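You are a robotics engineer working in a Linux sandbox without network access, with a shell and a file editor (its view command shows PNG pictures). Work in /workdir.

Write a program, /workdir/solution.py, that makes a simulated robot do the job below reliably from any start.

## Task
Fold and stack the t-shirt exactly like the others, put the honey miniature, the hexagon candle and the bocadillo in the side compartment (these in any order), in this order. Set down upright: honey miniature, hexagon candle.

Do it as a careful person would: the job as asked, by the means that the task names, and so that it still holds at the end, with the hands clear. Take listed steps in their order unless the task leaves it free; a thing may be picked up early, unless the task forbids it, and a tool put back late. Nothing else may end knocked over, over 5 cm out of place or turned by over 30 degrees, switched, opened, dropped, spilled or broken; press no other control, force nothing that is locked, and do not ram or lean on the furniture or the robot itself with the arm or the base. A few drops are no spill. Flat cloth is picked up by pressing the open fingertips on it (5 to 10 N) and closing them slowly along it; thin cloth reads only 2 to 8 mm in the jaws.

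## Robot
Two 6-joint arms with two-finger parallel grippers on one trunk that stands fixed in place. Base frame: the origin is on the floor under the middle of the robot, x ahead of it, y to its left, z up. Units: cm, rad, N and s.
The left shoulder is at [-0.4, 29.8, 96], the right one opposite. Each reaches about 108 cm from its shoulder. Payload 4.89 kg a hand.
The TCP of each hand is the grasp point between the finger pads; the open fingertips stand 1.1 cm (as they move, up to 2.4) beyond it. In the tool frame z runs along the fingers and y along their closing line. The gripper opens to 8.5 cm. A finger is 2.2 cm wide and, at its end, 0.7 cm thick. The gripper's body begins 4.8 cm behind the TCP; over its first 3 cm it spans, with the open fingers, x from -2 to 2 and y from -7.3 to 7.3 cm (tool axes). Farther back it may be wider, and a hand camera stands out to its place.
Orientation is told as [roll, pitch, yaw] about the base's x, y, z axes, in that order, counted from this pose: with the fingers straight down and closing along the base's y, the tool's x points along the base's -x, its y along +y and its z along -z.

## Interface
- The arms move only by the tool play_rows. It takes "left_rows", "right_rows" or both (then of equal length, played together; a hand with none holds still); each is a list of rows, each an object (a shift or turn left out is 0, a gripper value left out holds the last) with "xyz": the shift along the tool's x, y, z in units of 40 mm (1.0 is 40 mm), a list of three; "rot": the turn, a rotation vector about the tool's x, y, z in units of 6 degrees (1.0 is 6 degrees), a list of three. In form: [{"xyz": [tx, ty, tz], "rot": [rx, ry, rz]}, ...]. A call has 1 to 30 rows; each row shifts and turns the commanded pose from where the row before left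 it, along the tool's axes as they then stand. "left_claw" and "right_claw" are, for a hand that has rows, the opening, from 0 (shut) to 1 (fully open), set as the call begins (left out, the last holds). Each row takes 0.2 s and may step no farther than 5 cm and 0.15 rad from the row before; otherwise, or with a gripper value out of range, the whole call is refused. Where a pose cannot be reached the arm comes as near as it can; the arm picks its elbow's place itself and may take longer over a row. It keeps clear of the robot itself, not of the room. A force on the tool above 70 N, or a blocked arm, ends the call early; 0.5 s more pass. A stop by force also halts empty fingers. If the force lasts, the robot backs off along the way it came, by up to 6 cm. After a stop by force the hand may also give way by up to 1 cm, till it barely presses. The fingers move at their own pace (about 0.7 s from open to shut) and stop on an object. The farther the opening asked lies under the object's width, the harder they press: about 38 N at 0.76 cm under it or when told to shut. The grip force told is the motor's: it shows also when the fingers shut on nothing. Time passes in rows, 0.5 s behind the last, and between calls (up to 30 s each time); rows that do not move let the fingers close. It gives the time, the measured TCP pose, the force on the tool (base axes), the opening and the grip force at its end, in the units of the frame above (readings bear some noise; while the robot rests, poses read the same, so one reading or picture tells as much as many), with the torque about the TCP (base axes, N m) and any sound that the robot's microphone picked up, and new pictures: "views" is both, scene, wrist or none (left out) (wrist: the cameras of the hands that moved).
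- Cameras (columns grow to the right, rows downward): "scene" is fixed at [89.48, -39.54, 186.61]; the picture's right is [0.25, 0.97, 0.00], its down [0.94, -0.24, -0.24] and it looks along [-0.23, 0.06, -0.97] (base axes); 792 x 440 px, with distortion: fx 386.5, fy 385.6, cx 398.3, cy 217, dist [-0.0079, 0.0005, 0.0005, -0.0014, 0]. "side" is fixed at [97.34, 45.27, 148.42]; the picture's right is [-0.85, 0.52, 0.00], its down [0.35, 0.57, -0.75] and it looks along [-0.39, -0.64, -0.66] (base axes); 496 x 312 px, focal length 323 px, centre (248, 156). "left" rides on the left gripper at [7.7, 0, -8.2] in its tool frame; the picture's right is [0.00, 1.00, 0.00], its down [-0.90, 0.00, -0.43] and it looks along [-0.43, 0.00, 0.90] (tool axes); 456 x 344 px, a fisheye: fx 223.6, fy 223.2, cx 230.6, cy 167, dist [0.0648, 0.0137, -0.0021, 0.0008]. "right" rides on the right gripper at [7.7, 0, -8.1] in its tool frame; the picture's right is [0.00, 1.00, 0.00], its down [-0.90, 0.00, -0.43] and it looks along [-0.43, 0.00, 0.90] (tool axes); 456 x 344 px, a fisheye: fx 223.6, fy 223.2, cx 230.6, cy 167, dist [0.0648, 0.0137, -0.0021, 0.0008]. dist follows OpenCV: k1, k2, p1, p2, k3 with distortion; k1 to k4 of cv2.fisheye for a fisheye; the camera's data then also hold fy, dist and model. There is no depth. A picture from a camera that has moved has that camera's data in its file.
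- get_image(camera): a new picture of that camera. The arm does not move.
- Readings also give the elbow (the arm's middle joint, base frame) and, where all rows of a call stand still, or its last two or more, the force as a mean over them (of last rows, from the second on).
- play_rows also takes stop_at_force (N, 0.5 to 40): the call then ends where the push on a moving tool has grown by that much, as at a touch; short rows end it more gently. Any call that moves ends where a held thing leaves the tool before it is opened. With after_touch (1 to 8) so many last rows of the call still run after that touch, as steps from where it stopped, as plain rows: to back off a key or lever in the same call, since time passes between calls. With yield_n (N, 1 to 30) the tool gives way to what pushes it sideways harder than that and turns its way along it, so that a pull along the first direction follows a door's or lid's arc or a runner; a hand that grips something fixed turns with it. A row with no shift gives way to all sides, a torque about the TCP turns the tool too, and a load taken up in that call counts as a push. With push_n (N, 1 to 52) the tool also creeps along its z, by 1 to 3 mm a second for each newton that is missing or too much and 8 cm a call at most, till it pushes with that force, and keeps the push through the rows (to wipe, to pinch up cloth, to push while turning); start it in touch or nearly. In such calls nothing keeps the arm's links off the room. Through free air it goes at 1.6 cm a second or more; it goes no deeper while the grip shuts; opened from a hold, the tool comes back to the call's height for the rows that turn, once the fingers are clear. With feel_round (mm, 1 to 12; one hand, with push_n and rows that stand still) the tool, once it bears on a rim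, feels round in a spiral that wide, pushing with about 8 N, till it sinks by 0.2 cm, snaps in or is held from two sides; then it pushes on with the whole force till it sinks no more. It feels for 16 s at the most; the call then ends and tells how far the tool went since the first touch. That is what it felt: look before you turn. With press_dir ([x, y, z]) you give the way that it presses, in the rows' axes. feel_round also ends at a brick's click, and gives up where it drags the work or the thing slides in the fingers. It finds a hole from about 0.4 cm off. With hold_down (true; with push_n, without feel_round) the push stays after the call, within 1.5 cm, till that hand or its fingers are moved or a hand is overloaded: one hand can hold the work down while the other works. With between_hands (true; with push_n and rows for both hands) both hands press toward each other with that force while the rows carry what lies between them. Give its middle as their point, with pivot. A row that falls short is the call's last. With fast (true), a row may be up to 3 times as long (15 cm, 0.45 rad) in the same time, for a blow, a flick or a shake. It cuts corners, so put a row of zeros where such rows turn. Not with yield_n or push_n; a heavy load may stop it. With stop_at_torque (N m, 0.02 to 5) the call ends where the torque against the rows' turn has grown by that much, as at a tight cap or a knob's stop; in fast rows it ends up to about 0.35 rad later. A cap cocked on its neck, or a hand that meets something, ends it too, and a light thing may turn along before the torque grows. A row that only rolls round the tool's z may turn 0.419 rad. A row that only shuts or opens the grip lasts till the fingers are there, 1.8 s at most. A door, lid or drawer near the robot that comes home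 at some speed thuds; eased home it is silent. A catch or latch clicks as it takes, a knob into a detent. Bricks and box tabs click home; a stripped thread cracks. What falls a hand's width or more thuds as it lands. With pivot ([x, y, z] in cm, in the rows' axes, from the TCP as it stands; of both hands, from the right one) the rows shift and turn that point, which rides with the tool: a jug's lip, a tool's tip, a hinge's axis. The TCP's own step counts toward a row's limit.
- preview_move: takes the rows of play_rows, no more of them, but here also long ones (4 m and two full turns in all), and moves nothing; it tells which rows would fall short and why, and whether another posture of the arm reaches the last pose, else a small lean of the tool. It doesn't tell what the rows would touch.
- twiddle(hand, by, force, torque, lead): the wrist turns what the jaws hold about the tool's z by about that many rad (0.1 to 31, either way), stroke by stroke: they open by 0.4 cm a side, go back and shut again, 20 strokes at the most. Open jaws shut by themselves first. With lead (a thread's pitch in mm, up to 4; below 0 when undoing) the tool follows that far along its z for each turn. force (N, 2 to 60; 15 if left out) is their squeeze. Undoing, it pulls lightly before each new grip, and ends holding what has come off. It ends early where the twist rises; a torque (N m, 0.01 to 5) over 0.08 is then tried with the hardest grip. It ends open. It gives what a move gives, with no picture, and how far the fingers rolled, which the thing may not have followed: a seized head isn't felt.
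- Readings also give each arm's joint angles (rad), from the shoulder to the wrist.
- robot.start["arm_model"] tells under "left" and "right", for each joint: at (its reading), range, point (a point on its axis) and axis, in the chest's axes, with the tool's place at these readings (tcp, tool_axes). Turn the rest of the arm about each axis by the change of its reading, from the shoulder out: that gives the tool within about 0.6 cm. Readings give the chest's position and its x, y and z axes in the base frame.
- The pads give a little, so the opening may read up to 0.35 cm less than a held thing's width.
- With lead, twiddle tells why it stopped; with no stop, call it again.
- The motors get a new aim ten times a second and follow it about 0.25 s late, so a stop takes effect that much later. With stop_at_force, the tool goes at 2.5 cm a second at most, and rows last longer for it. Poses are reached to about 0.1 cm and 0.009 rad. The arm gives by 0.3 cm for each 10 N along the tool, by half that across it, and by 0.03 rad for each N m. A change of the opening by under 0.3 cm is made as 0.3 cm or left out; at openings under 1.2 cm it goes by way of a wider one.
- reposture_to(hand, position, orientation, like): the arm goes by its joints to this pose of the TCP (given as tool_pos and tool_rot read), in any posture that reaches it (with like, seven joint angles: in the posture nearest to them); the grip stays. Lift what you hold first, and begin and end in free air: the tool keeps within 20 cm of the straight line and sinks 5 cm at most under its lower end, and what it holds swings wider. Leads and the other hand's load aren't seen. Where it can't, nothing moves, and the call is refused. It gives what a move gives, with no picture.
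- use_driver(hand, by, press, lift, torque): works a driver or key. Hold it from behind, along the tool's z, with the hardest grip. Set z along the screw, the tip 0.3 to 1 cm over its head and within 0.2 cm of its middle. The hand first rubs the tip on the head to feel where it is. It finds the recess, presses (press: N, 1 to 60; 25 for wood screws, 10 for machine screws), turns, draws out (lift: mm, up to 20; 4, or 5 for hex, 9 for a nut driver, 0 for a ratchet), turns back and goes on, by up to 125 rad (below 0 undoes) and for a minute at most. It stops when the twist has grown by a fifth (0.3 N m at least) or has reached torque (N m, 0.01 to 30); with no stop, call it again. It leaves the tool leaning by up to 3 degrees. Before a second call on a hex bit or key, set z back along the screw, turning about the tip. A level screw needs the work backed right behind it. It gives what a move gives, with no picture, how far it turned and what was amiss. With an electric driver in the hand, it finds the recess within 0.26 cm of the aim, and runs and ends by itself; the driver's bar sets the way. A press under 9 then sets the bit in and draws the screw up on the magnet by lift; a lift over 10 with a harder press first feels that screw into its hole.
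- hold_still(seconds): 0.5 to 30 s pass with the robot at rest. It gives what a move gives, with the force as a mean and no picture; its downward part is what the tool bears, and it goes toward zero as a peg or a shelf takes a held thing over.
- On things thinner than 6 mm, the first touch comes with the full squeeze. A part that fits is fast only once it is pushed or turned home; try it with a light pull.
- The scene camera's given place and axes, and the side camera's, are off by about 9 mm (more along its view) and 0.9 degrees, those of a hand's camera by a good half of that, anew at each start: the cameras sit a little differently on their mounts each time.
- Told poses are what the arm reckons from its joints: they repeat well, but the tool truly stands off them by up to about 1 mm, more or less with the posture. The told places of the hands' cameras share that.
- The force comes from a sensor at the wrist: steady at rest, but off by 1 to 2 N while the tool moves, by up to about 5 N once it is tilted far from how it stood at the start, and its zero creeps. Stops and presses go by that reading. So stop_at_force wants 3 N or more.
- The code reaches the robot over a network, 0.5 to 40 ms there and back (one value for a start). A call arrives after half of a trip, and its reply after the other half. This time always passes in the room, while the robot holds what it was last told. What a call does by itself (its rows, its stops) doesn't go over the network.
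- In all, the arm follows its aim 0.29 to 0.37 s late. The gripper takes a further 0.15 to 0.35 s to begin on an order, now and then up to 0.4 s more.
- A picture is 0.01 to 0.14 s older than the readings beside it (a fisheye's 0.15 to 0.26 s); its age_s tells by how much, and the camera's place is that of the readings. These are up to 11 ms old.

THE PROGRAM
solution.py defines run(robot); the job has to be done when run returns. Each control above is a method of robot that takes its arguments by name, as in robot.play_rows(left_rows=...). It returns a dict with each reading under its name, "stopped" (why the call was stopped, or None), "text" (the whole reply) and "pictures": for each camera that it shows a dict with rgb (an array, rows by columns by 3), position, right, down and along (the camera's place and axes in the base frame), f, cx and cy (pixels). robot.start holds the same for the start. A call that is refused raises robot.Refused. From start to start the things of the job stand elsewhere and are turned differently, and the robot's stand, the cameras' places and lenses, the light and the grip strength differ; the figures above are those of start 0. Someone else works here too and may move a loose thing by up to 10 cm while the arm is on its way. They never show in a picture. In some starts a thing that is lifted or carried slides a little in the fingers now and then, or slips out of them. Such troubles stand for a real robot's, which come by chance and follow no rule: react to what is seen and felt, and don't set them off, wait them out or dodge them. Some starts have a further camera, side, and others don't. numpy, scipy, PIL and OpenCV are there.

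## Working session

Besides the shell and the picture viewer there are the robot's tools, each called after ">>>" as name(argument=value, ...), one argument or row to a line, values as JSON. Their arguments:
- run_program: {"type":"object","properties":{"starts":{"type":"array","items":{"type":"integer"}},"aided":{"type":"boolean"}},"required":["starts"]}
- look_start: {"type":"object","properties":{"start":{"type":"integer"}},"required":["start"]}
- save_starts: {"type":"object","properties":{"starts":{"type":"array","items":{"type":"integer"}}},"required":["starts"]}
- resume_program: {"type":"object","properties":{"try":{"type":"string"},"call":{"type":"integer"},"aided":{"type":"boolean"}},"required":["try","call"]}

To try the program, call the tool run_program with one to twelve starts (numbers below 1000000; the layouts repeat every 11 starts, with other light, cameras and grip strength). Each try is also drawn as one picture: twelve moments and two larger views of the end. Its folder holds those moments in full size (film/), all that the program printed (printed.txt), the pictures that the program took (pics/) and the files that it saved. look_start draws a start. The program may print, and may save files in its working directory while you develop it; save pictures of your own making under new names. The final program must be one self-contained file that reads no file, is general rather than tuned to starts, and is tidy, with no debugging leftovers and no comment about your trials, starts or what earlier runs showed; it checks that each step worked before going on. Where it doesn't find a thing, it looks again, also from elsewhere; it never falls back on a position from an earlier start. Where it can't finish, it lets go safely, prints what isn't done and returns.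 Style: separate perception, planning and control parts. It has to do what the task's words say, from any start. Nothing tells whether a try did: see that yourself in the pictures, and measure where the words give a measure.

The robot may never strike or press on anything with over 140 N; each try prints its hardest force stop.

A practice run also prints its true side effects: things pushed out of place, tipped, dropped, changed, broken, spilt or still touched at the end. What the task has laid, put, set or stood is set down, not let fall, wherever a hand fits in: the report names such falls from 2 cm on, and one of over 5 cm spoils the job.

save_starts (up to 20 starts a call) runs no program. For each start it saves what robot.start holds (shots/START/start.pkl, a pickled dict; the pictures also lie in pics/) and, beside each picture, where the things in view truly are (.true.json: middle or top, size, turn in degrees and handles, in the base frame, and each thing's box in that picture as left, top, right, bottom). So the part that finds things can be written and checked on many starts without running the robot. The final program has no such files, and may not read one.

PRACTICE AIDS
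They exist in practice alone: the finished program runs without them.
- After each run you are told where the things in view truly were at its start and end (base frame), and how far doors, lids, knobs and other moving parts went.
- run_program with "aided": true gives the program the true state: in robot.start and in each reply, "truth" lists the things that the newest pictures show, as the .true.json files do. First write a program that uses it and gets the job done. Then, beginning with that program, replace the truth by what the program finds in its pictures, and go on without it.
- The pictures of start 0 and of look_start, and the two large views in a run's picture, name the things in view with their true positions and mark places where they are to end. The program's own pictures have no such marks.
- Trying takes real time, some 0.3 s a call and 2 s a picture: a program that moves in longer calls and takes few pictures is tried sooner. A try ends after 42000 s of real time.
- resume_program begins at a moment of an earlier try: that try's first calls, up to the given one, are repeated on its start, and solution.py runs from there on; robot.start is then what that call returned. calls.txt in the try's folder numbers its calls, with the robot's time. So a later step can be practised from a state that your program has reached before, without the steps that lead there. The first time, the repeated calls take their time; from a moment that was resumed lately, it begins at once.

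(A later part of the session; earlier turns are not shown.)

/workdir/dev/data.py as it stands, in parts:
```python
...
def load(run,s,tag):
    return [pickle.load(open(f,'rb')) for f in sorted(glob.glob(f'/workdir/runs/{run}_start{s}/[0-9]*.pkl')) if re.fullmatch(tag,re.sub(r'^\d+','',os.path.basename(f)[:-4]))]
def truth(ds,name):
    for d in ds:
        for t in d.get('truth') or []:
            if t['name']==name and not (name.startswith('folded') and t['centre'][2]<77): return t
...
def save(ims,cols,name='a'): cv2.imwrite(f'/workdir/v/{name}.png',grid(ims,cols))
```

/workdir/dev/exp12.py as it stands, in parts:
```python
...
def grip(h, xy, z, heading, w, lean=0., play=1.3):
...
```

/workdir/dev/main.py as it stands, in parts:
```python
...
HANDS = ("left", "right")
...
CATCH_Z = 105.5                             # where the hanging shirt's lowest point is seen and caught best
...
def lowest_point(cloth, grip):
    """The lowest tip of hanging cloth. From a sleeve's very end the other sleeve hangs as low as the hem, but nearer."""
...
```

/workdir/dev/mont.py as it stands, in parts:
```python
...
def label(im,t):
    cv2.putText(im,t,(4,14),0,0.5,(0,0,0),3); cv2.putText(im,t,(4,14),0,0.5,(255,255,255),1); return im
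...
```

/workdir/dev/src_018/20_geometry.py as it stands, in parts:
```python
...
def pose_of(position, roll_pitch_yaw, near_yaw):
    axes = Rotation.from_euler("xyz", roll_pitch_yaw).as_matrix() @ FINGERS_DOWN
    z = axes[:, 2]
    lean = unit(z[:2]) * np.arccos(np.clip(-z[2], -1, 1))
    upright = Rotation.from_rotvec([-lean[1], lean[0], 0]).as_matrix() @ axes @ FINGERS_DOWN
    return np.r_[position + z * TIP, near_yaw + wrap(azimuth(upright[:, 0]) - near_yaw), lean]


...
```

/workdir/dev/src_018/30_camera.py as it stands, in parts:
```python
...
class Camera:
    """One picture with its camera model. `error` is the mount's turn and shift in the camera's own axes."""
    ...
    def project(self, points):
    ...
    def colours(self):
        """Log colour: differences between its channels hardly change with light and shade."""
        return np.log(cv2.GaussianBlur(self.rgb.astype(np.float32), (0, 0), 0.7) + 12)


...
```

```bash
cd /workdir/runs; for s in 557 553 558 550 559; do echo == $s; sed -E 's/ r[0-9]+\]/]/' 018_start$s/log.txt | grep -E "stretch|span|< _catch_lowest|< take_up" | cut -c1-170 | sed -E 's/ +/ /g' | head -16; done
```

```text
== 557
#59 [84s] < take_up right L[ 42.68 12.05 113.19] F[-0.1 -1. -0.1] w8.53 R[ 65.81 -20.83 155.72] F[-1.8 0.1 -1.1] w0.27
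#79 [116s] < _catch_lowest 47.5 L[ 63.35 -20.29 108.9 ] F[-0.4 -3.2 0.9] w0.23 R[ 65.8 -20.84 155.73] F[-2. 0. -0.4] w0.27
#81 [122s] stretch L[ 60.36 -8.8 114.42] F[ 0.6 -3.8 -1.2] w0.23 R[ 70.44 -55.94 110.51] F[-2.1 4.2 0.4] w0.32
#81 [122s] span 46.5
#87 [136s] < take_up left L[ 65.9 20.76 151.27] F[-0.5 -2.1 0.1] w0.23 R[ 41.34 10.67 107.24] F[-1.4 0. 0.5] w8.53
#97 [148s] < _catch_lowest 42.6 L[ 65.88 20.79 151.26] F[-0.7 -2.1 0.1] w0.23 R[ 67.19 11.94 109.35] F[-1.1 -0.9 1.3] w0.32
#111 [173s] < _catch_lowest 41.8 L[ 65.8 -12.53 110.13] F[-0.8 -3. 1.1] w0.23 R[ 65.78 -20.79 151.27] F[-2.3 0. -0.6] w0.32
#113 [178s] stretch L[ 60.34 -8.74 114.48] F[ 0.4 -4.2 -0.7] w0.23 R[ 70.47 -55.98 110.59] F[-2.4 3.7 0.4] w0.32
#113 [178s] span 46.5
#119 [192s] < take_up left L[ 65.83 20.82 151.27] F[-0.6 -1.8 0.6] w0.23 R[ 41.36 10.66 107.13] F[-1.1 0.1 0. ] w8.53
#129 [204s] < _catch_lowest 45.8 L[ 65.84 20.8 151.28] F[-0.3 -1.9 0. ] w0.23 R[ 67.17 21.14 106.05] F[-2.6 -0.5 0.1] w0.23
#131 [209s] stretch L[ 60.32 -8.67 114.49] F[ 0.4 -2.1 -0.5] w0.23 R[ 70.39 -56.04 110.62] F[-1.3 1.8 0. ] w0.23
#132 [210s] stretch L[ 60.15 -7.96 114.59] F[-0.1 -2. -0.7] w0.23 R[ 70.57 -56.71 110.58] F[-1.9 1.9 0.3] w0.23
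#133 [211s] stretch L[ 59.99 -7.21 114.63] F[ 0.4 -4.1 -1. ] w0.23 R[ 70.74 -57.44 110.51] F[-1.9 2.2 -0.5] w0.23
#133 [211s] span 49.5
== 553
#59 [81s] < take_up right L[ 42.62 12.03 113.17] F[-0.6 -1. 0.8] w8.52 R[ 65.72 -20.86 155.82] F[ 1.7 -0.4 -1.8] w0.32
#69 [95s] < _catch_lowest 47.5 L[ 72.94 -21.64 108.91] F[-1. -2.2 1.1] w0.24 R[ 65.78 -20.88 155.74] F[ 2. -0.3 -1.5] w0.32
#71 [99s] stretch L[ 67.24 -7.72 114.53] F[-0.2 -3.5 0. ] w0.24 R[ 74.39 -55.58 110.45] F[ 1.1 1.2 -0.8] w0.32
#72 [100s] stretch L[ 67.11 -6.99 114.57] F[-0.2 -3.6 0.3] w0.24 R[ 74.48 -56.34 110.43] F[ 0.7 1.7 -0.9] w0.32
#72 [100s] span 48.0
#89 [127s] stretch L[ 45.9 -13.03 123.54] F[ 0.2 -1.4 -0.2] w0.24 R[ 72.47 -30.91 123.69] F[-0.6 0.8 0.1] w0.24
#90 [128s] stretch L[ 45.48 -12.76 123.61] F[ 0.4 -1.3 -0.3] w0.24 R[ 72.86 -31.18 123.71] F[-0.9 1.2 0.7] w0.24
#91 [129s] stretch L[ 45.09 -12.5 123.56] F[ 0.6 -1.9 0.4] w0.24 R[ 73.22 -31.47 123.71] F[-2. 1.2 0.4] w0.24
#91 [129s] span 32.0
#105 [155s] stretch L[ 57.99 4.54 115.71] F[-1.1 -1.7 -0.6] w0.64 R[ 49.74 -8. 115.76] F[ 1.2 1.1 -0.7] w0.64
#105 [155s] span 13.1
#128 [204s] < take_up right L[ 42.54 11.97 113.22] F[-0.8 -1.5 1.3] w8.52 R[ 65.82 -20.64 151.25] F[ 2.6 -0.2 -2.1] w0.28
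#138 [221s] < _catch_lowest 46.2 L[ 66.27 -25.02 105.72] F[-0.4 -1.8 1.8] w0.28 R[ 65.82 -20.62 151.25] F[ 1.9 -0.1 -1.9] w0.28
#152 [249s] < _catch_lowest 43 L[ 65.68 20.65 151.32] F[ 0.2 -1.1 1. ] w0.28 R[ 67.48 16.24 108.85] F[ 1.4 0.8 -0.2] w0.28
#154 [255s] stretch L[ 67.02 -7.79 114.68] F[-0.1 -3.8 0.6] w0.32 R[ 74.43 -55.46 110.49] F[ 0.8 2.2 -0.7] w0.32
#154 [255s] span 46.5
== 558
#59 [81s] < take_up right L[ 42.7 12.04 113.19] F[-2. -1. -0.2] w8.52 R[ 65.72 -20.8 155.84] F[0.2 0. 0.7] w0.4
#69 [95s] < _catch_lowest 47.5 L[ 71. -20.08 108.91] F[-3.3 -2.7 0.9] w0.24 R[ 65.73 -20.8 155.82] F[ 0. -0.5 1. ] w0.4
#71 [100s] stretch L[ 48.53 -22.29 114.49] F[-1. -3.3 0.2] w0.24 R[ 45.32 -70.32 110.53] F[0.8 1.2 1.6] w0.4
#72 [100s] stretch L[ 48.53 -21.66 114.58] F[-1.7 -4.3 0.1] w0.24 R[ 45.32 -71.06 110.49] F[0.6 2.8 1.9] w0.4
#72 [100s] span 48.0
#89 [128s] stretch L[ 50.57 -21.36 123.79] F[-0.3 -0.9 -0.8] w0.24 R[ 69.02 -48.01 123.87] F[-1. 0.7 -1.7] w0.2
#90 [129s] stretch L[ 50.26 -21.02 123.71] F[-0.1 -1.6 -0.6] w0.24 R[ 69.19 -48.45 123.92] F[-1.2 1.3 -1.6] w0.2
#91 [130s] stretch L[ 49.99 -20.63 123.71] F[ 0.9 -2. -1.5] w0.24 R[ 69.52 -48.81 123.87] F[-1.8 1.5 -1.5] w0.2
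#91 [130s] span 32.0
#110 [163s] stretch L[ 68.01 -9.34 115.76] F[-0.8 -1.3 0.4] w0.6 R[ 56.5 -17.85 115.8 ] F[ 1. 0.1 -0.4] w0.56
#110 [163s] span 12.4
== 550
#59 [82s] < take_up right L[ 42.62 12. 113.27] F[-0.2 -2.5 0.9] w8.52 R[ 65.65 -20.92 155.78] F[-0.8 -0.5 -2.8] w0.24
#79 [114s] < _catch_lowest 48.3 L[ 73.31 -20.3 108.11] F[ 1.2 -4.7 0. ] w0.24 R[ 65.68 -20.93 155.74] F[-2.2 -1.1 -3.3] w0.24
#81 [118s] stretch L[ 66.24 -2.71 114.56] F[ 0.7 -3.1 0.3] w0.24 R[ 73.36 -50.87 110.57] F[-2. 0.8 -2.5] w0.24
#82 [119s] stretch L[ 66.14 -1.96 114.58] F[ 0.8 -3.7 0.9] w0.24 R[ 73.49 -51.55 110.44] F[-1.5 2. -2.2] w0.24
#83 [120s] stretch L[ 65.94 -1.26 114.62] F[ 0.9 -4.7 0.5] w0.24 R[ 73.65 -52.28 110.36] F[-1.8 2. -1.5] w0.24
#83 [120s] span 49.5
#100 [147s] stretch L[ 48.02 1.43 123.87] F[ 0.4 -0.9 0.1] w0.24 R[ 71.34 -20.97 123.92] F[-0.4 1.2 -0.1] w0.2
#101 [148s] stretch L[ 47.66 1.79 123.93] F[ 1. -1.6 0.3] w0.24 R[ 71.65 -21.31 123.94] F[-0.5 1.8 0.2] w0.2
#101 [148s] span 31.0
#116 [178s] stretch L[ 62.94 16.64 115.88] F[-0.9 -1. 0.4] w0.48 R[ 52.61 5.61 115.81] F[ 0. 1.3 -1. ] w0.6
#116 [178s] span 13.1
== 559
#59 [79s] < take_up right L[ 42.6 12.06 113.2 ] F[ 1.6 2.5 -1. ] w8.53 R[ 65.77 -20.78 155.81] F[-2.4 -1.7 -4.2] w0.4
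#79 [110s] < _catch_lowest 46.7 L[ 72.89 -21.36 109.69] F[ 2.3 2.7 -3.2] w0.25 R[ 65.73 -20.82 155.8 ] F[-2.2 -1.3 -4. ] w0.4
#81 [115s] stretch L[ 65.25 -4.67 114.47] F[ 1. -0.8 -2.3] w0.25 R[ 72.47 -52.65 110.57] F[-1.5 0.9 -2.6] w0.4
#82 [116s] stretch L[ 65.08 -3.99 114.58] F[ 1.5 -1.7 -2.5] w0.25 R[ 72.54 -53.36 110.45] F[-2. 1.7 -2.4] w0.4
#82 [116s] span 48.0
#100 [148s] stretch L[ 45.05 -3.86 123.62] F[ 0.7 1.1 -0.8] w0.28 R[ 68.36 -26.36 123.66] F[0.7 1.2 1.6] w0.25
#101 [149s] stretch L[ 44.69 -3.51 123.57] F[ 1.7 0.7 -0.6] w0.28 R[ 68.63 -26.7 123.66] F[0.4 0.9 1.7] w0.25
#102 [150s] stretch L[ 44.33 -3.21 123.59] F[ 2.4 -0.6 -0.8] w0.28 R[ 69. -27.03 123.66] F[-0.7 2. 1.1] w0.25
#102 [150s] span 32.0
#121 [189s] stretch L[ 60.17 11.22 115.78] F[-0.9 -1. -0.8] w0.72 R[ 50.14 0.82 115.82] F[ 0.4 0.1 -1.1] w0.65
#122 [190s] stretch L[ 60.41 11.47 115.79] F[-2.4 -3.3 -1.1] w0.68 R[ 49.91 0.56 115.82] F[ 2. 2. -1.6] w0.65
#122 [190s] span 13.2
```

```bash
cd /workdir/dev; cat > t47.py <<'EOF'
import sys; from main import *; from data import *
for run in sys.argv[1:]:
  for dd in sorted(glob.glob(f'/workdir/runs/{run}_start*')):
    s=dd.split('start')[-1]; out=''
    for d in load(run,s,'stretch_lay_out_scene'):
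        t=truth([d],'yellow t-shirt')
        if t is None: out+=' | ?'; continue
        k=np.array(t['own_corners']); st=d['state']; out+=' | %.0f'%st['clock']; tips={}
        for h in HANDS:
            p=pose_of(np.array(st[h+'_tool_pos']),st[h+'_tool_rot'],0)[:3]; e=np.linalg.norm(k-p,axis=1); out+=f' {h[0].upper()}{e.argmin()}:{e.min():.1f}'; tips[h]=p
        out+=' span %.1f'%np.linalg.norm(tips['left']-tips['right'])
    print(s,out)
EOF
python t47.py 015 017 018; cat hang.py; cat t35.py
```

```text
330  | 96 L1:3.0 R3:0.5 span 47.9
331  | 105 L1:1.4 R3:0.7 span 50.9
332  | 134 L1:1.2 R3:0.3 span 49.5
333 
334  | 103 L1:4.2 R3:0.2 span 47.8
335  | 101 L1:3.5 R3:0.6 span 48.0
336  | 121 L1:1.8 R3:1.6 span 47.9
337  | 98 L3:1.4 R2:1.1 span 46.3
338  | 106 L1:3.1 R3:0.8 span 49.4 | 245 L1:4.7 R3:1.9 span 46.0
339  | 94 L1:4.3 R3:0.3 span 47.8 | 173 L1:2.6 R3:3.7 span 47.9
340  | 100 L1:3.3 R3:0.2 span 47.8 | 220 L1:2.5 R3:2.4 span 48.0
343  | 177 L3:2.2 R1:2.7 span 47.8
440  | 92 L1:5.0 R3:0.5 span 47.9
441  | 102 L1:1.1 R3:0.2 span 47.9 | 194 L1:2.6 R3:3.4 span 49.3
442  | 123 L1:3.5 R3:0.4 span 47.9 | 164 L1:3.5 R3:3.1 span 48.0 | 197 L1:3.5 R3:2.8 span 48.0
443  | 102 L1:3.0 R3:0.9 span 48.0 | 142 L1:2.9 R3:2.0 span 48.0
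444  | 103 L1:3.4 R3:0.3 span 47.8
445  | 110 L3:3.7 R2:1.0 span 46.2 | 141 L3:3.3 R1:6.7 span 48.0 | 229 L1:3.1 R3:2.4 span 48.1
446  | 102 L2:1.1 R3:1.0 span 47.7 | 192 L0:3.9 R2:2.3 span 48.1
447  | 105 L1:1.8 R3:0.1 span 49.4 | 140 L1:1.6 R3:4.2 span 48.0
448  | 110 L3:3.3 R2:1.1 span 46.0 | 145 L3:3.3 R1:4.1 span 49.3 | 224 L1:2.7 R3:2.1 span 48.1
449  | 164 L3:0.9 R1:3.5 span 51.5 | 265 L1:0.3 R3:3.0 span 53.0
450  | 100 L1:3.7 R3:0.5 span 49.3
453  | 124 L1:3.4 R3:0.4 span 47.7 | 159 L1:3.4 R3:2.7 span 47.7 | 195 L1:3.4 R3:2.4 span 47.8
550  | 120 L1:3.4 R3:0.4 span 49.5
551  | 117 L1:2.0 R3:0.3 span 47.9
552  | 125 L1:4.7 R3:0.3 span 47.9
553  | 100 L1:3.6 R3:0.3 span 47.9 | 255 L1:4.2 R3:2.9 span 46.2 | 286 L1:3.0 R3:3.0 span 47.7
554  | 106 L1:1.5 R3:0.5 span 47.9 | 263 L1:1.8 R3:4.1 span 47.7
555  | 102 L1:4.2 R3:0.2 span 47.9
556  | 101 L1:3.5 R3:0.1 span 48.0 | 243 L2:4.0 R0:2.0 span 49.2 | 328 L0:1.8 R2:3.0 span 49.5
557  | 122 L2:1.4 R3:0.5 span 46.3 | 178 L2:3.6 R3:1.7 span 46.4 | 211 L2:3.5 R0:3.5 span 49.5
558  | 100 L1:4.0 R3:0.7 span 47.9
559  | 116 L1:3.5 R3:0.2 span 47.8
560  | 124 L1:2.3 R3:0.3 span 49.5
563  | 125 L1:3.7 R3:0.4 span 49.4 | 211 L0:4.2 R2:3.3 span 49.4
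"""hang.py run start[:round]... : side views of the hanging shirt"""
import sys; from main import *; from data import *
run=sys.argv[1]; ims=[]
for a in sys.argv[2:]:
    s,_,n=a.partition(':'); n=int(n or 0); ds=load(run,s,'catch_lowest_.*')[4*n:4*n+4]; cams=[Camera(d['pic'],d['error']) for d in ds]
    st=ds[0]['state']; h=max(HANDS,key=lambda h:st[h+'_tool_pos'][2]); top=pose_of(np.array(st[h+'_tool_pos']),st[h+'_tool_rot'],0)
    cloth=hanging_cloth(cams,top); low=None if cloth is None else lowest_point(cloth)
    for d,c in list(zip(ds,cams))[::int(os.environ.get('SKIP',1))]:
        t=truth([d],'yellow t-shirt'); im=np.ascontiguousarray(c.rgb[...,::-1])
        if t:
            k=np.array(t['own_corners']+[t['neck']])
            for i,p in enumerate(c.project(k)): cv2.putText(im,str(i),tuple(np.int32(p)+[-3,4]),0,.45,(255,0,0),1)
        if low is not None: cv2.circle(im,tuple(np.int32(c.project(low))),3,(0,0,255))
        ims.append(label(im[:330,110:350].copy(),a))
    t=truth(ds,'yellow t-shirt'); print(a,top[:3],low,*[np.array(p) for p in t['own_corners']+[t['neck']]])
save(ims,8)
from main import *; from data import *
import sys
for run in sys.argv[1:]:
  for dd in sorted(glob.glob(f'/workdir/runs/{run}_start*')):
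    s=dd.split('start')[-1]; ds=load(run,s,'find_shirt_right')[:2]; k=np.array(truth(ds,'yellow t-shirt')['own_corners']); F=Frame(k[3,:2],azimuth(k[3]-k[2]))
    L=open(dd+'/log.txt').read().split('\n'); pr=next(l for l in L if ' press ' in l); pi=next(l for l in L if ' pinch ' in l); g=next(l for l in L if 'sleeve_grip' in l)
    num=lambda t: np.array([float(x) for x in re.findall(r'-?\d+\.?\d*',t)])
    a=num(pr.split('R[')[1]); b=num(pi.split('R[')[1]); g=num(g.split('sleeve_grip')[1]); c=load(run,s,'catch_lowest_left')
    t=truth(c[:4],'yellow t-shirt'); z=155-np.array(t['own_corners']+[t['neck']])[:,2]
    fc=next((l.split('fit_collar')[1].split(')')[1] for l in L if 'fit_collar' in l),'')
    print(s,int(s)%11,'grip',F.local(g[:2]),'dir %.0f'%np.degrees(wrap(azimuth(-g[2:4])-F.angle)),'tcp-grip',np.r_[F.local(a[:2])-F.local(g[:2]),a[2]],'F',a[5],b[5],'w',b[6],'hang',z.round(0),fc)
```

```bash
cd /workdir/dev; sed -i 's/lowest_point(cloth)/lowest_point(cloth,top)/' hang.py; grep -E "lowest_point|catch_pose|catch_lowest " ../runs/018_start557/log.txt | head -8 | cut -c1-180; python hang.py 018 557 557:1 550 550:1 559 559:1; python t35.py 018
```

```text
#77 [111s r1166]    lowest_point [ 63.51 -20.39 107.5 ] cpu0.0
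#77 [111s r1166]    catch_pose [ 65.52 -21.27 108.9   -0.41   1.44  -0.62] cpu0.0
#79 [116s r1256]      catch_lowest L[ 63.35 -20.29 108.9 ] F[-0.4 -3.2  0.9] w0.23 R[ 65.8  -20.84 155.73] F[-2.   0.  -0.4] w0.27
#79 [116s r1256] < _catch_lowest 47.5 L[ 63.35 -20.29 108.9 ] F[-0.4 -3.2  0.9] w0.23 R[ 65.8  -20.84 155.73] F[-2.   0.  -0.4] w0.27
#95 [143s r1857]    lowest_point [ 67.24  12.23 107.9 ] cpu0.0
#95 [143s r1857]    catch_pose [ 68.05  14.28 109.3    1.2    0.57   1.46] cpu0.0
#97 [148s r1948]      catch_lowest L[ 65.88  20.79 151.26] F[-0.7 -2.1  0.1] w0.23 R[ 67.19  11.94 109.35] F[-1.1 -0.9  1.3] w0.32
#97 [148s r1948] < _catch_lowest 42.6 L[ 65.88  20.79 151.26] F[-0.7 -2.1  0.1] w0.23 R[ 67.19  11.94 109.35] F[-1.1 -0.9  1.3] w0.32
557 [ 67.98 -20.11 154.96] [ 63.45 -20.37 107.5 ] [ 62.9 -23.9 121.9] [ 73.  -20.  106.3] [ 65.6 -21.7 107.9] [ 67.8 -20.3 154.5] [ 68.8 -23.1 130. ]
557:1 [ 68.09  20.   150.49] [ 67.28  12.34 108.3 ] [ 72.4  22.6 108.4] [ 70.7  14.  124.5] [ 67.9  19.2 149.3] [ 67.2  13.3 108.1] [ 66.3  23.1 130.4]
550 [ 67.91 -20.11 154.95] [ 73.25 -20.35 106.7 ] [ 63.1 -23.3 122. ] [ 73.2 -20.4 106.2] [ 65.5 -21.3 107.9] [ 67.6 -20.2 155.2] [ 68.3 -22.7 129.9]
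550 0 grip [-0.28 -0.07] dir 9 tcp-grip [ 0.13 -0.24 77.  ] F 4.6 8.1 w 0.24 hang [33. 49. 47. -0. 25.]  0.172 True
551 1 grip [-0.33 -0.25] dir 14 tcp-grip [ 0.37 -1.16 77.09] F 5.2 7.1 w 0.3 hang [35. 50. 47.  0. 24.]  0.214 True
552 2 grip [-1.6  -0.13] dir 10 tcp-grip [-0.14 -0.02 76.9 ] F 5.8 8.8 w 0.33 hang [32. 48. 47.  0. 24.]  0.205 True
553 3 grip [-1.02 -0.17] dir 8 tcp-grip [-0.04 -0.05 76.89] F 6.0 9.9 w 0.32 hang [32. 48. 47.  0. 25.]  0.206 True
554 4 grip [-1.61 -0.04] dir 12 tcp-grip [ 0.2  -1.06 77.2 ] F 5.5 6.5 w 0.36 hang [33. 48. 47.  1. 25.]  0.199 True
555 5 grip [-0.89 -0.09] dir 6 tcp-grip [ 0.13 -0.9  77.16] F 5.3 7.7 w 0.35 hang [32. 48. 47.  0. 25.]  0.179 True
556 6 grip [-0.23 -0.01] dir 10 tcp-grip [ 0.24 -0.92 77.1 ] F 4.6 6.7 w 0.33 hang [33. 49. 48.  0. 26.]  0.154 True
557 7 grip [-1.14  0.02] dir 15 tcp-grip [ 0.38 -1.07 77.21] F 5.3 6.6 w 0.32 hang [33. 49. 47.  0. 25.]  0.937 False
558 8 grip [-2.09  0.02] dir 12 tcp-grip [-0.03 -0.91 77.21] F 6.0 6.5 w 0.4 hang [32. 48. 46.  0. 24.]  0.148 True
559 9 grip [-2.16  0.15] dir 11 tcp-grip [-0.04 -0.25 77.  ] F 6.4 6.8 w 0.4 hang [31. 47. 46.  0. 25.]  0.151 True
560 10 grip [-0.08  0.05] dir 9 tcp-grip [ 0.12 -1.08 77.41] F 7.4 7.8 w 0.29 hang [34. 50. 48.  0. 26.]  0.15 True
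563 2 grip [-1.13 -0.11] dir 5 tcp-grip [-0.14 -0.02 76.93] F 7.1 11.3 w 0.33 hang [32. 48. 47.  0. 24.]  0.178 FalseTraceback (most recent call last):
  File "/workdir/dev/hang.py", line 6, in <module>
    st=ds[0]['state']; h=max(HANDS,key=lambda h:st[h+'_tool_pos'][2]); top=pose_of(np.array(st[h+'_tool_pos']),st[h+'_tool_rot'],0)
       ~~^^^
IndexError: list index out of range
```

View /workdir/v/a.png

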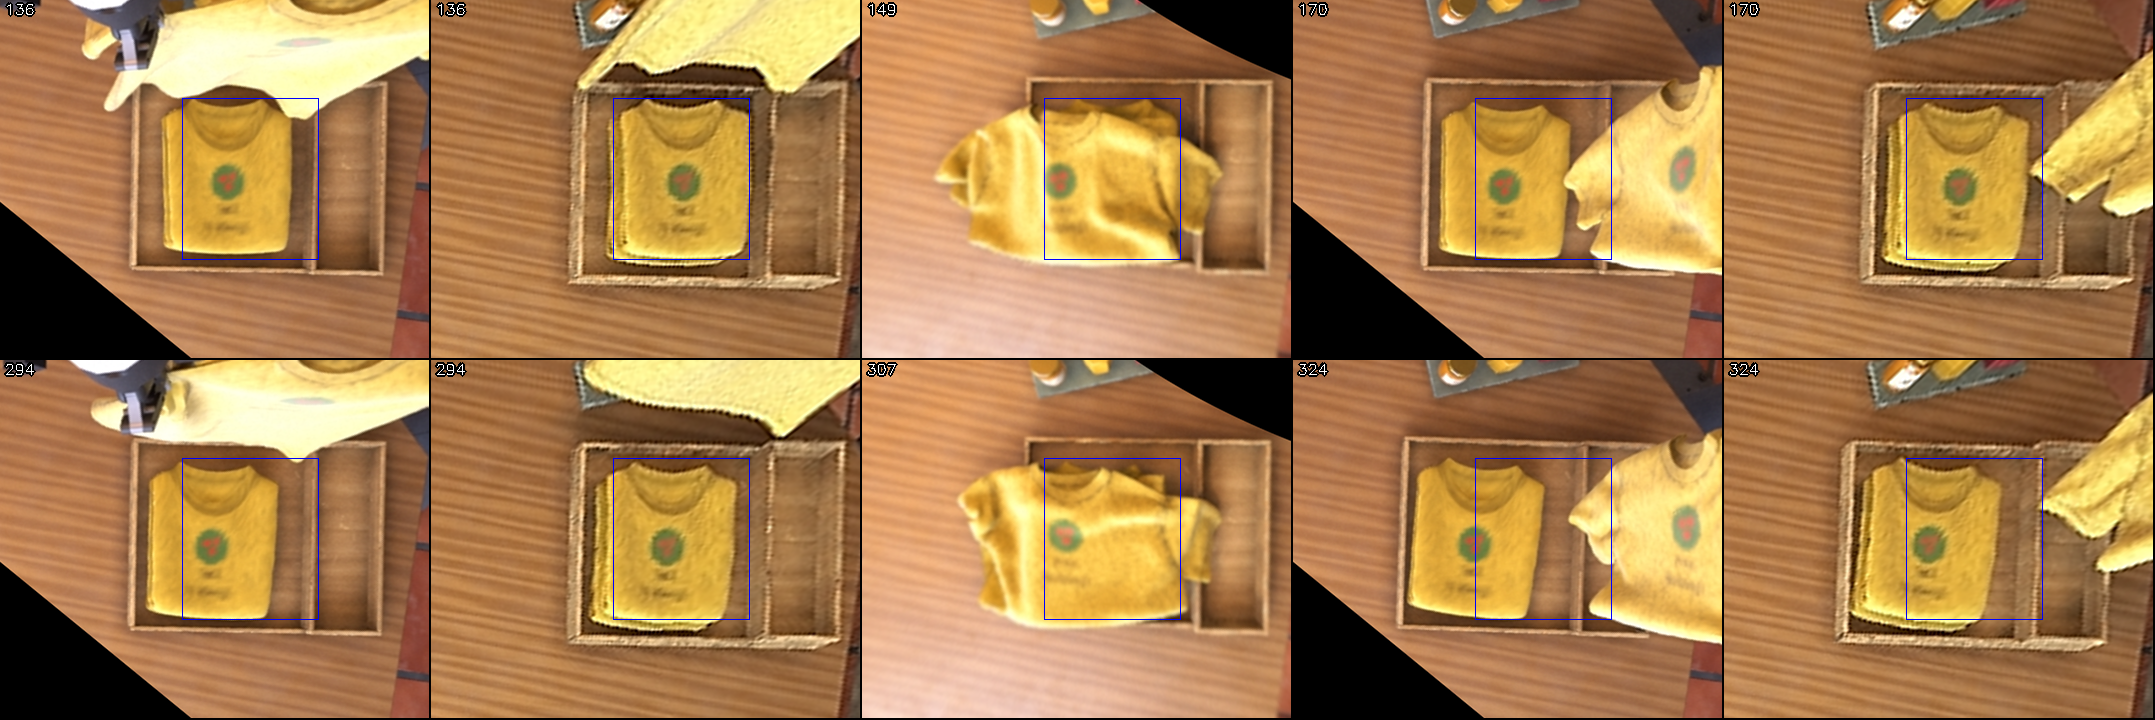

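```bash
cd /workdir/dev; python hang.py 018 557 550 559 560
```

```text
557 [ 67.98 -20.11 154.96] [ 63.45 -20.37 107.5 ] [ 62.9 -23.9 121.9] [ 73.  -20.  106.3] [ 65.6 -21.7 107.9] [ 67.8 -20.3 154.5] [ 68.8 -23.1 130. ]
550 [ 67.91 -20.11 154.95] [ 73.25 -20.35 106.7 ] [ 63.1 -23.3 122. ] [ 73.2 -20.4 106.2] [ 65.5 -21.3 107.9] [ 67.6 -20.2 155.2] [ 68.3 -22.7 129.9]
559 [ 67.93 -20.07 155.03] [ 72.96 -21.65 108.3 ] [ 62.9 -26.1 123.8] [ 73.3 -22.  107.9] [ 63.3 -19.8 108.7] [ 68.  -20.1 154.9] [ 67.3 -21.5 130.2]
560 [ 67.85 -20.11 154.98] [ 71.48 -21.1  105.5 ] [ 65.8 -27.3 120.7] [ 72.  -21.6 105.3] [ 63.7 -17.1 106.6] [ 67.8 -20.2 154.6] [ 63.6 -25.5 129.1]
```

View /workdir/v/a.png

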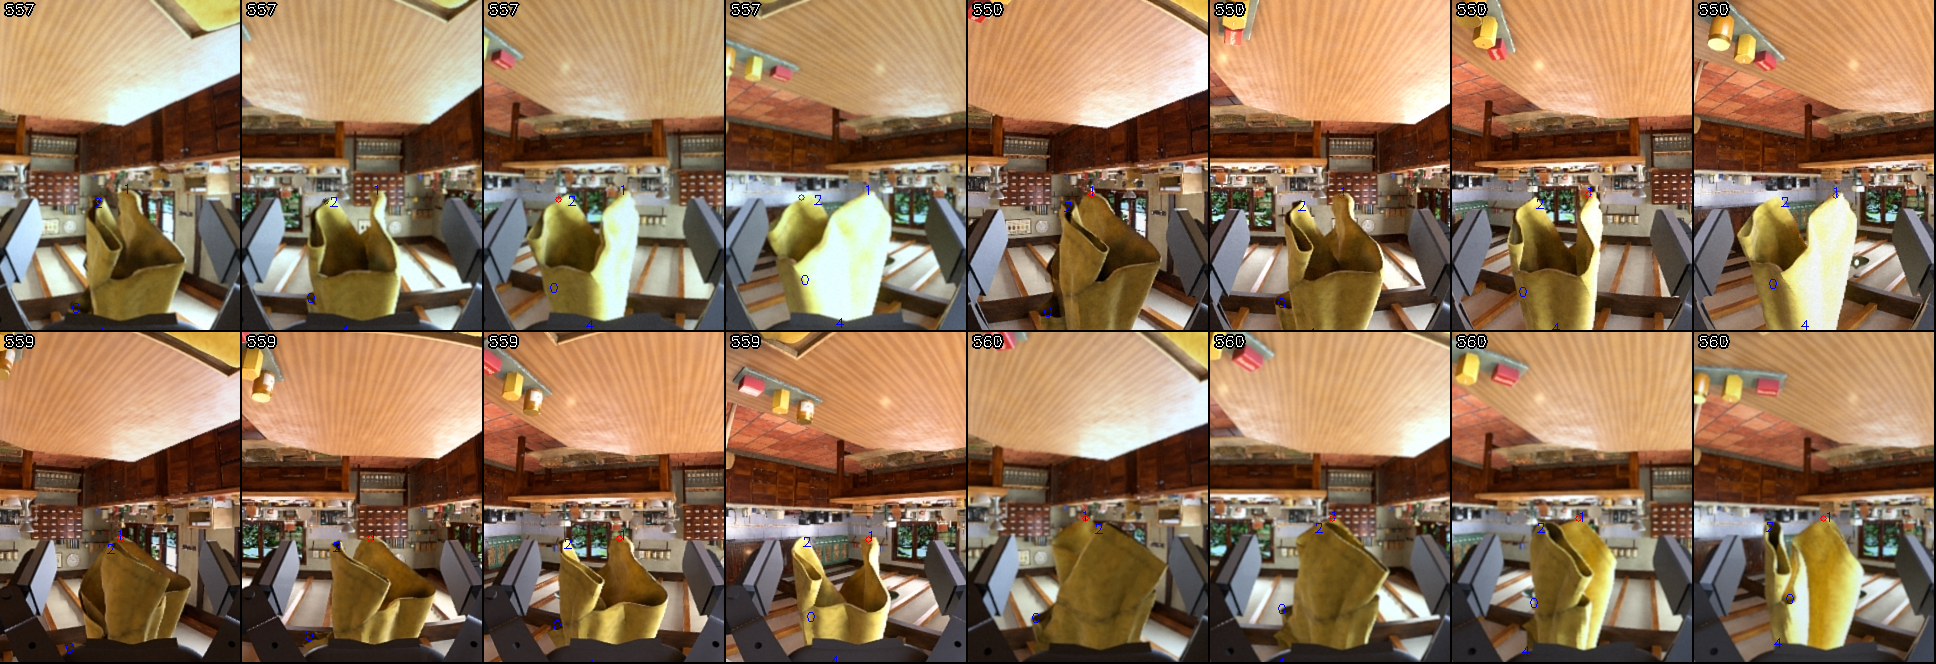

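```bash
cd /workdir/dev; cat > t48.py <<'EOF'
import sys; from main import *; from data import *
ims=[]
for a in sys.argv[1:]:
    run,s,n=a.split(':'); n=int(n); ds=load(run,s,'catch_lowest_.*')[4*n:4*n+4]
    for d in ds:
        camera=Camera(d['pic'],d['error']); red, green, blue = np.moveaxis(camera.colours(), -1, 0)
        glaring = camera.rgb[..., :2].min(-1) > 225
        cloth = ndimage.binary_closing(ndimage.binary_opening((2 * green - red - blue > 0.25) & (green - red < 0.03) | glaring, np.ones((3, 3))), np.ones((3, 3)))
        im=np.ascontiguousarray(camera.rgb[...,::-1]); crop=lambda x:cv2.resize(x[150:300,160:310],None,fx=3,fy=3,interpolation=cv2.INTER_NEAREST)
        big=crop(im); cs,_=cv2.findContours(crop(cloth.astype(np.uint8)),cv2.RETR_LIST,cv2.CHAIN_APPROX_NONE); cv2.drawContours(big,cs,-1,(255,0,0),1)
        k=np.array(truth(ds,'yellow t-shirt')['own_corners'] if truth([d],'yellow t-shirt') is None else truth([d],'yellow t-shirt')['own_corners'])
        for p in camera.project(k[[1,2]]): cv2.circle(big,tuple(np.int32((p-(160,150))*3)),3,(0,0,255))
        print(k[1],k[2]); ims.append(label(big,a))
save(ims,4)
EOF
python t48.py 018:557:0 017:446:0
```

```text
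[ 73.  -20.  106.3] [ 65.6 -21.7 107.9]
[ 73.  -19.9 106.3] [ 65.6 -21.5 107.9]
[ 73.  -19.9 106.3] [ 65.6 -21.6 107.9]
[ 73.  -20.  106.3] [ 65.6 -21.6 107.9]
[ 72.8 -17.  106.7] [ 63.4 -23.4 107.5]
[ 73.  -17.2 106.7] [ 63.1 -22.9 107.5]
[ 73.1 -17.3 106.7] [ 63.1 -23.  107.5]
[ 73.1 -17.3 106.7] [ 63.1 -23.  107.5]
```

View /workdir/v/a.png

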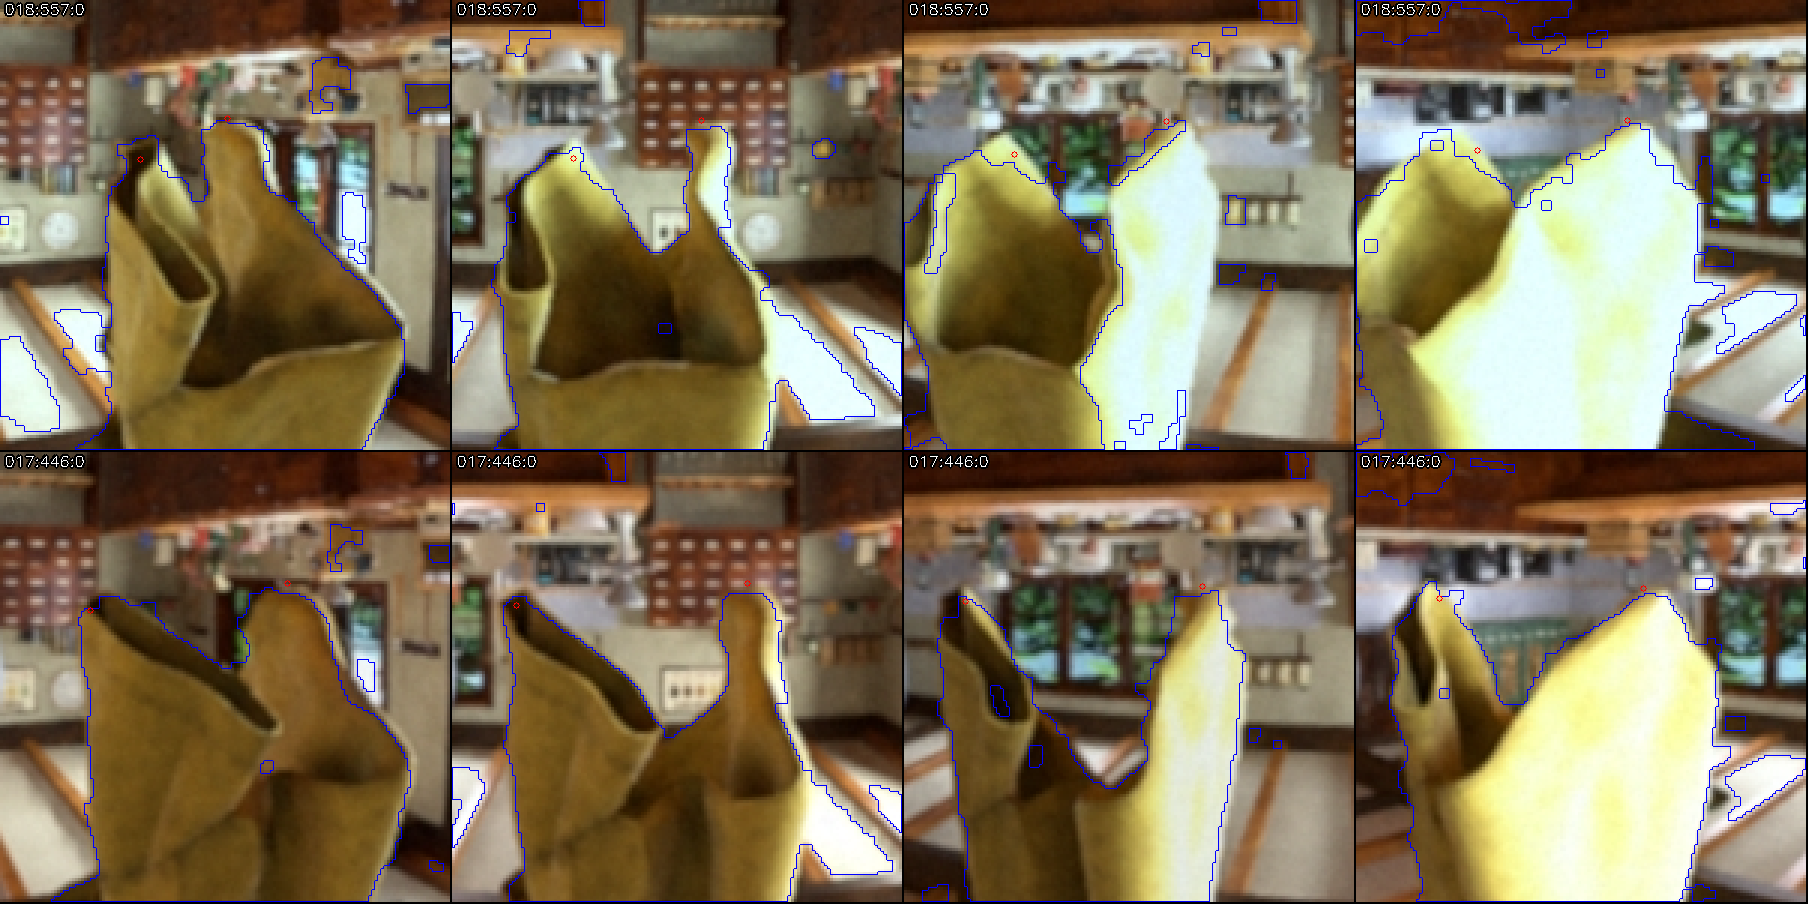

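```bash
cd /workdir/dev; cat > t49.py <<'EOF'
from main import *; from data import *
H=[]
for run in ('014','015','017','018'):
  for dd in sorted(glob.glob(f'/workdir/runs/{run}_start*')):
    s=dd.split('start')[-1]; ds=load(run,s,'catch_lowest_.*'); sat=[]
    for d in ds:
        rgb=d['pic']['rgb'].reshape(-1,3); i=np.argsort(-rgb.astype(int).sum(1))[:300]; sat.append(np.median(rgb[i],0))
    if sat: print(s,np.max(sat,0).astype(int),end='; ')
    for n in range(len(ds)//4):
        g=ds[4*n:4*n+4]; st=g[0]['state']; h=max(HANDS,key=lambda h:st[h+'_tool_pos'][2]); top=pose_of(np.array(st[h+'_tool_pos']),st[h+'_tool_rot'],0)
        t=truth(g[::-1],'yellow t-shirt')
        if t: H.append((f'{run}:{s}:{n}',[(d['pic'],d['error']) for d in g],top,np.array(t['own_corners'])))
pickle.dump(H,open('hangs2.pkl','wb')); print(len(H))
EOF
python t49.py
```

```text
220 [255 255 255]; 221 [233 231 233]; 222 [255 255 255]; 223 [255 255 255]; 224 [255 255 255]; 225 [255 255 255]; 226 [250 253 255]; 227 [255 255 255]; 228 [255 255 255]; 229 [255 255 255]; 230 [255 253 245]; 233 [255 255 255]; 330 [255 255 255]; 331 [255 255 255]; 332 [255 255 255]; 333 [251 255 255]; 334 [255 255 255]; 335 [255 255 255]; 336 [255 255 255]; 337 [255 255 255]; 338 [255 255 255]; 339 [255 255 255]; 340 [255 255 255]; 343 [255 255 255]; 440 [255 255 255]; 441 [255 255 255]; 442 [255 255 255]; 443 [255 255 255]; 444 [255 255 255]; 445 [255 255 255]; 446 [255 255 255]; 447 [255 255 255]; 448 [255 255 255]; 449 [255 255 255]; 450 [255 255 255]; 453 [255 255 255]; 550 [255 255 255]; 551 [255 255 255]; 552 [255 255 254]; 553 [255 255 255]; 554 [255 255 255]; 555 [255 255 255]; 556 [255 255 255]; 557 [255 255 255]; 558 [255 255 255]; 559 [255 255 255]; 560 [247 255 255]; 563 [255 255 255]; 97
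```

```bash
cd /workdir/dev; cat > t50.py <<'EOF'
import main as M; from main import *; from data import *
H=pickle.load(open('hangs2.pkl','rb'))
d=[h for h in H if h[0]=='018:557:0'][0]
for i in (2,3): print(d[1][i][0]['rgb'][230:236,245:251].reshape(-1,3).mean(0), d[1][i][0]['rgb'][230,228:266:3].tolist())
def mk(glare,bright,grow):
    def hanging_cloth(cameras, grip):
        cell = 0.4
        across, heights = np.arange(-16, 16, cell), np.arange(-10, 30, cell)
        points = np.r_[grip[:2], CATCH_Z] + np.stack(np.meshgrid(across, across, heights, indexing="ij"), -1)
        solid = np.ones(points.shape[:3], bool)
        for camera in cameras:
            red, green, blue = np.moveaxis(camera.colours(), -1, 0)
            level = camera.rgb[..., :2].min(-1)
            cloth = ndimage.binary_closing(ndimage.binary_opening(
                (2 * green - red - blue > 0.25) & ((green - red < 0.03)|(level>bright)) | (level>glare), np.ones((3, 3))), np.ones((3, 3)))
            if grow: cloth=ndimage.binary_dilation(cloth)
            pixels = camera.project(points[solid])
            solid[solid] = ndimage.map_coordinates(cloth.astype(np.uint8), pixels.T[::-1], order=0) > 0
        labels, count = ndimage.label(solid, np.ones((3, 3, 3)))
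        if count == 0: return None
        cloth = points[labels == np.bincount(labels[solid]).argmax()]
        return cloth if len(cloth) * cell ** 3 > 8 else None
    return hanging_cloth
res={}
for cfg in ((225,255,0),(200,140,0),(190,140,0),(200,140,1)):
    f=mk(*cfg); E=[]
    for name,pics,top,k in H:
        c=f([Camera(*p) for p in pics],top); res[name,cfg]=p=None if c is None else lowest_point(c,top)
        E.append(np.full(3,99) if p is None else p-k[np.linalg.norm(k-p,axis=1).argmin()])
    E=np.array(E); print(cfg,'med',np.median(E,0),'p90 xy',np.percentile(np.hypot(E[:,0],E[:,1]),90).round(2),'z p5,95',np.percentile(E[:,2],(5,95)))
for name,pics,top,k in H:
    ps=[res[name,c] for c in ((225,255,0),(200,140,0),(190,140,0),(200,140,1))]
    if any(p is None for p in ps) or np.ptp(ps,axis=0).max()>1.0: print(name,'low',k[:,2].argmin(),k[k[:,2].argmin()],*ps)
EOF
python t50.py
```

```text
[221.86 249.17 244.89] [[118, 107, 51], [225, 243, 180], [220, 246, 189], [222, 244, 159], [221, 245, 162], [220, 247, 191], [223, 250, 232], [222, 249, 253], [220, 248, 253], [222, 249, 240], [221, 250, 231], [223, 251, 244], [193, 208, 194]]
[229.5  254.61 253.86] [[233, 251, 150], [229, 248, 150], [226, 253, 171], [229, 255, 200], [229, 255, 224], [230, 253, 245], [230, 255, 255], [231, 255, 255], [228, 255, 255], [229, 255, 245], [228, 254, 230], [228, 254, 219], [231, 255, 215]]
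(225, 255, 0) med [0.05 0.06 0.4 ] p90 xy 2.44 z p5,95 [-0.3   0.82]
(200, 140, 0) med [0.08 0.04 0.4 ] p90 xy 2.4 z p5,95 [-0.22  0.82]
(190, 140, 0) med [0.04 0.04 0.4 ] p90 xy 2.18 z p5,95 [-0.22  0.82]
(200, 140, 1) med [-0.01  0.1   0.3 ] p90 xy 2.46 z p5,95 [-0.42  0.62]
015:333:0 low 1 [ 67.7 -23.1 114.4] [ 63.83 -17.68 114.7 ] [ 64.01 -17.83 114.7 ] [ 63.11 -16.69 114.3 ] [ 63.22 -16.91 114.3 ]
015:333:1 low 1 [ 67.7 -23.1 114.5] [ 63.44 -17.22 114.7 ] [ 63.65 -17.38 114.7 ] [ 62.86 -16.33 114.3 ] [ 62.91 -16.48 114.3 ]
015:333:2 low 1 [ 67.6 -23.1 114.4] [ 63.07 -17.1  114.7 ] [ 63.43 -17.29 114.7 ] [ 63.62 -17.44 114.7 ] [ 66.33 -21.66 114.3 ]
015:336:1 low 3 [ 62.7  17.2 109.5] [ 62.23  17.09 109.9 ] [ 62.29  16.63 109.9 ] [ 62.29  16.61 109.9 ] [ 59.09  13.84 109.1 ]
015:338:2 low 3 [ 67.6  25.5 110.4] [ 67.69  23.7  110.7 ] [ 67.69  23.7  110.7 ] [ 67.51  20.19 110.3 ] [ 67.39  18.49 110.3 ]
015:343:0 low 3 [ 66.8 -14.9 113.3] [ 65.04 -15.92 113.9 ] [ 65.04 -15.92 113.9 ] [ 65.04 -15.92 113.9 ] [ 65.21 -13.82 112.7 ]
017:448:0 low 3 [ 69.  -14.3 110.4] [ 61.97 -13.5  110.7 ] [ 62.08 -13.5  110.7 ] [ 67.56 -14.43 110.7 ] [ 67.79 -13.9  109.9 ]
017:448:3 low 1 [ 73.5 -20.5 102.6] [ 75.38 -20.34 101.9 ] [ 75.32 -20.19 101.9 ] [ 75.32 -20.19 101.9 ] [ 79.56 -22.19 101.9 ]
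018:553:2 low 3 [ 70.5  20.3 106.9] [ 67.76  16.46 107.5 ] [ 67.92  16.79 107.5 ] [ 70.24  19.38 107.1 ] [ 67.92  16.4  107.1 ]
018:554:1 low 1 [ 66.1 -28.3 103.4] [ 66.54 -26.49 103.9 ] [ 66.54 -26.49 103.9 ] [ 66.54 -26.49 103.9 ] [ 66.83 -28.01 103.5 ]
018:557:0 low 1 [ 73.  -20.  106.3] [ 63.45 -20.37 107.5 ] [ 73.07 -19.67 106.7 ] [ 73.08 -19.65 106.7 ] [ 73.11 -19.72 106.7 ]
018:557:2 low 1 [ 76.5 -20.  108.4] [ 65.89 -12.6  108.7 ] [ 75.74 -19.34 108.7 ] [ 75.73 -19.33 108.7 ] [ 75.8  -19.34 108.7 ]
```

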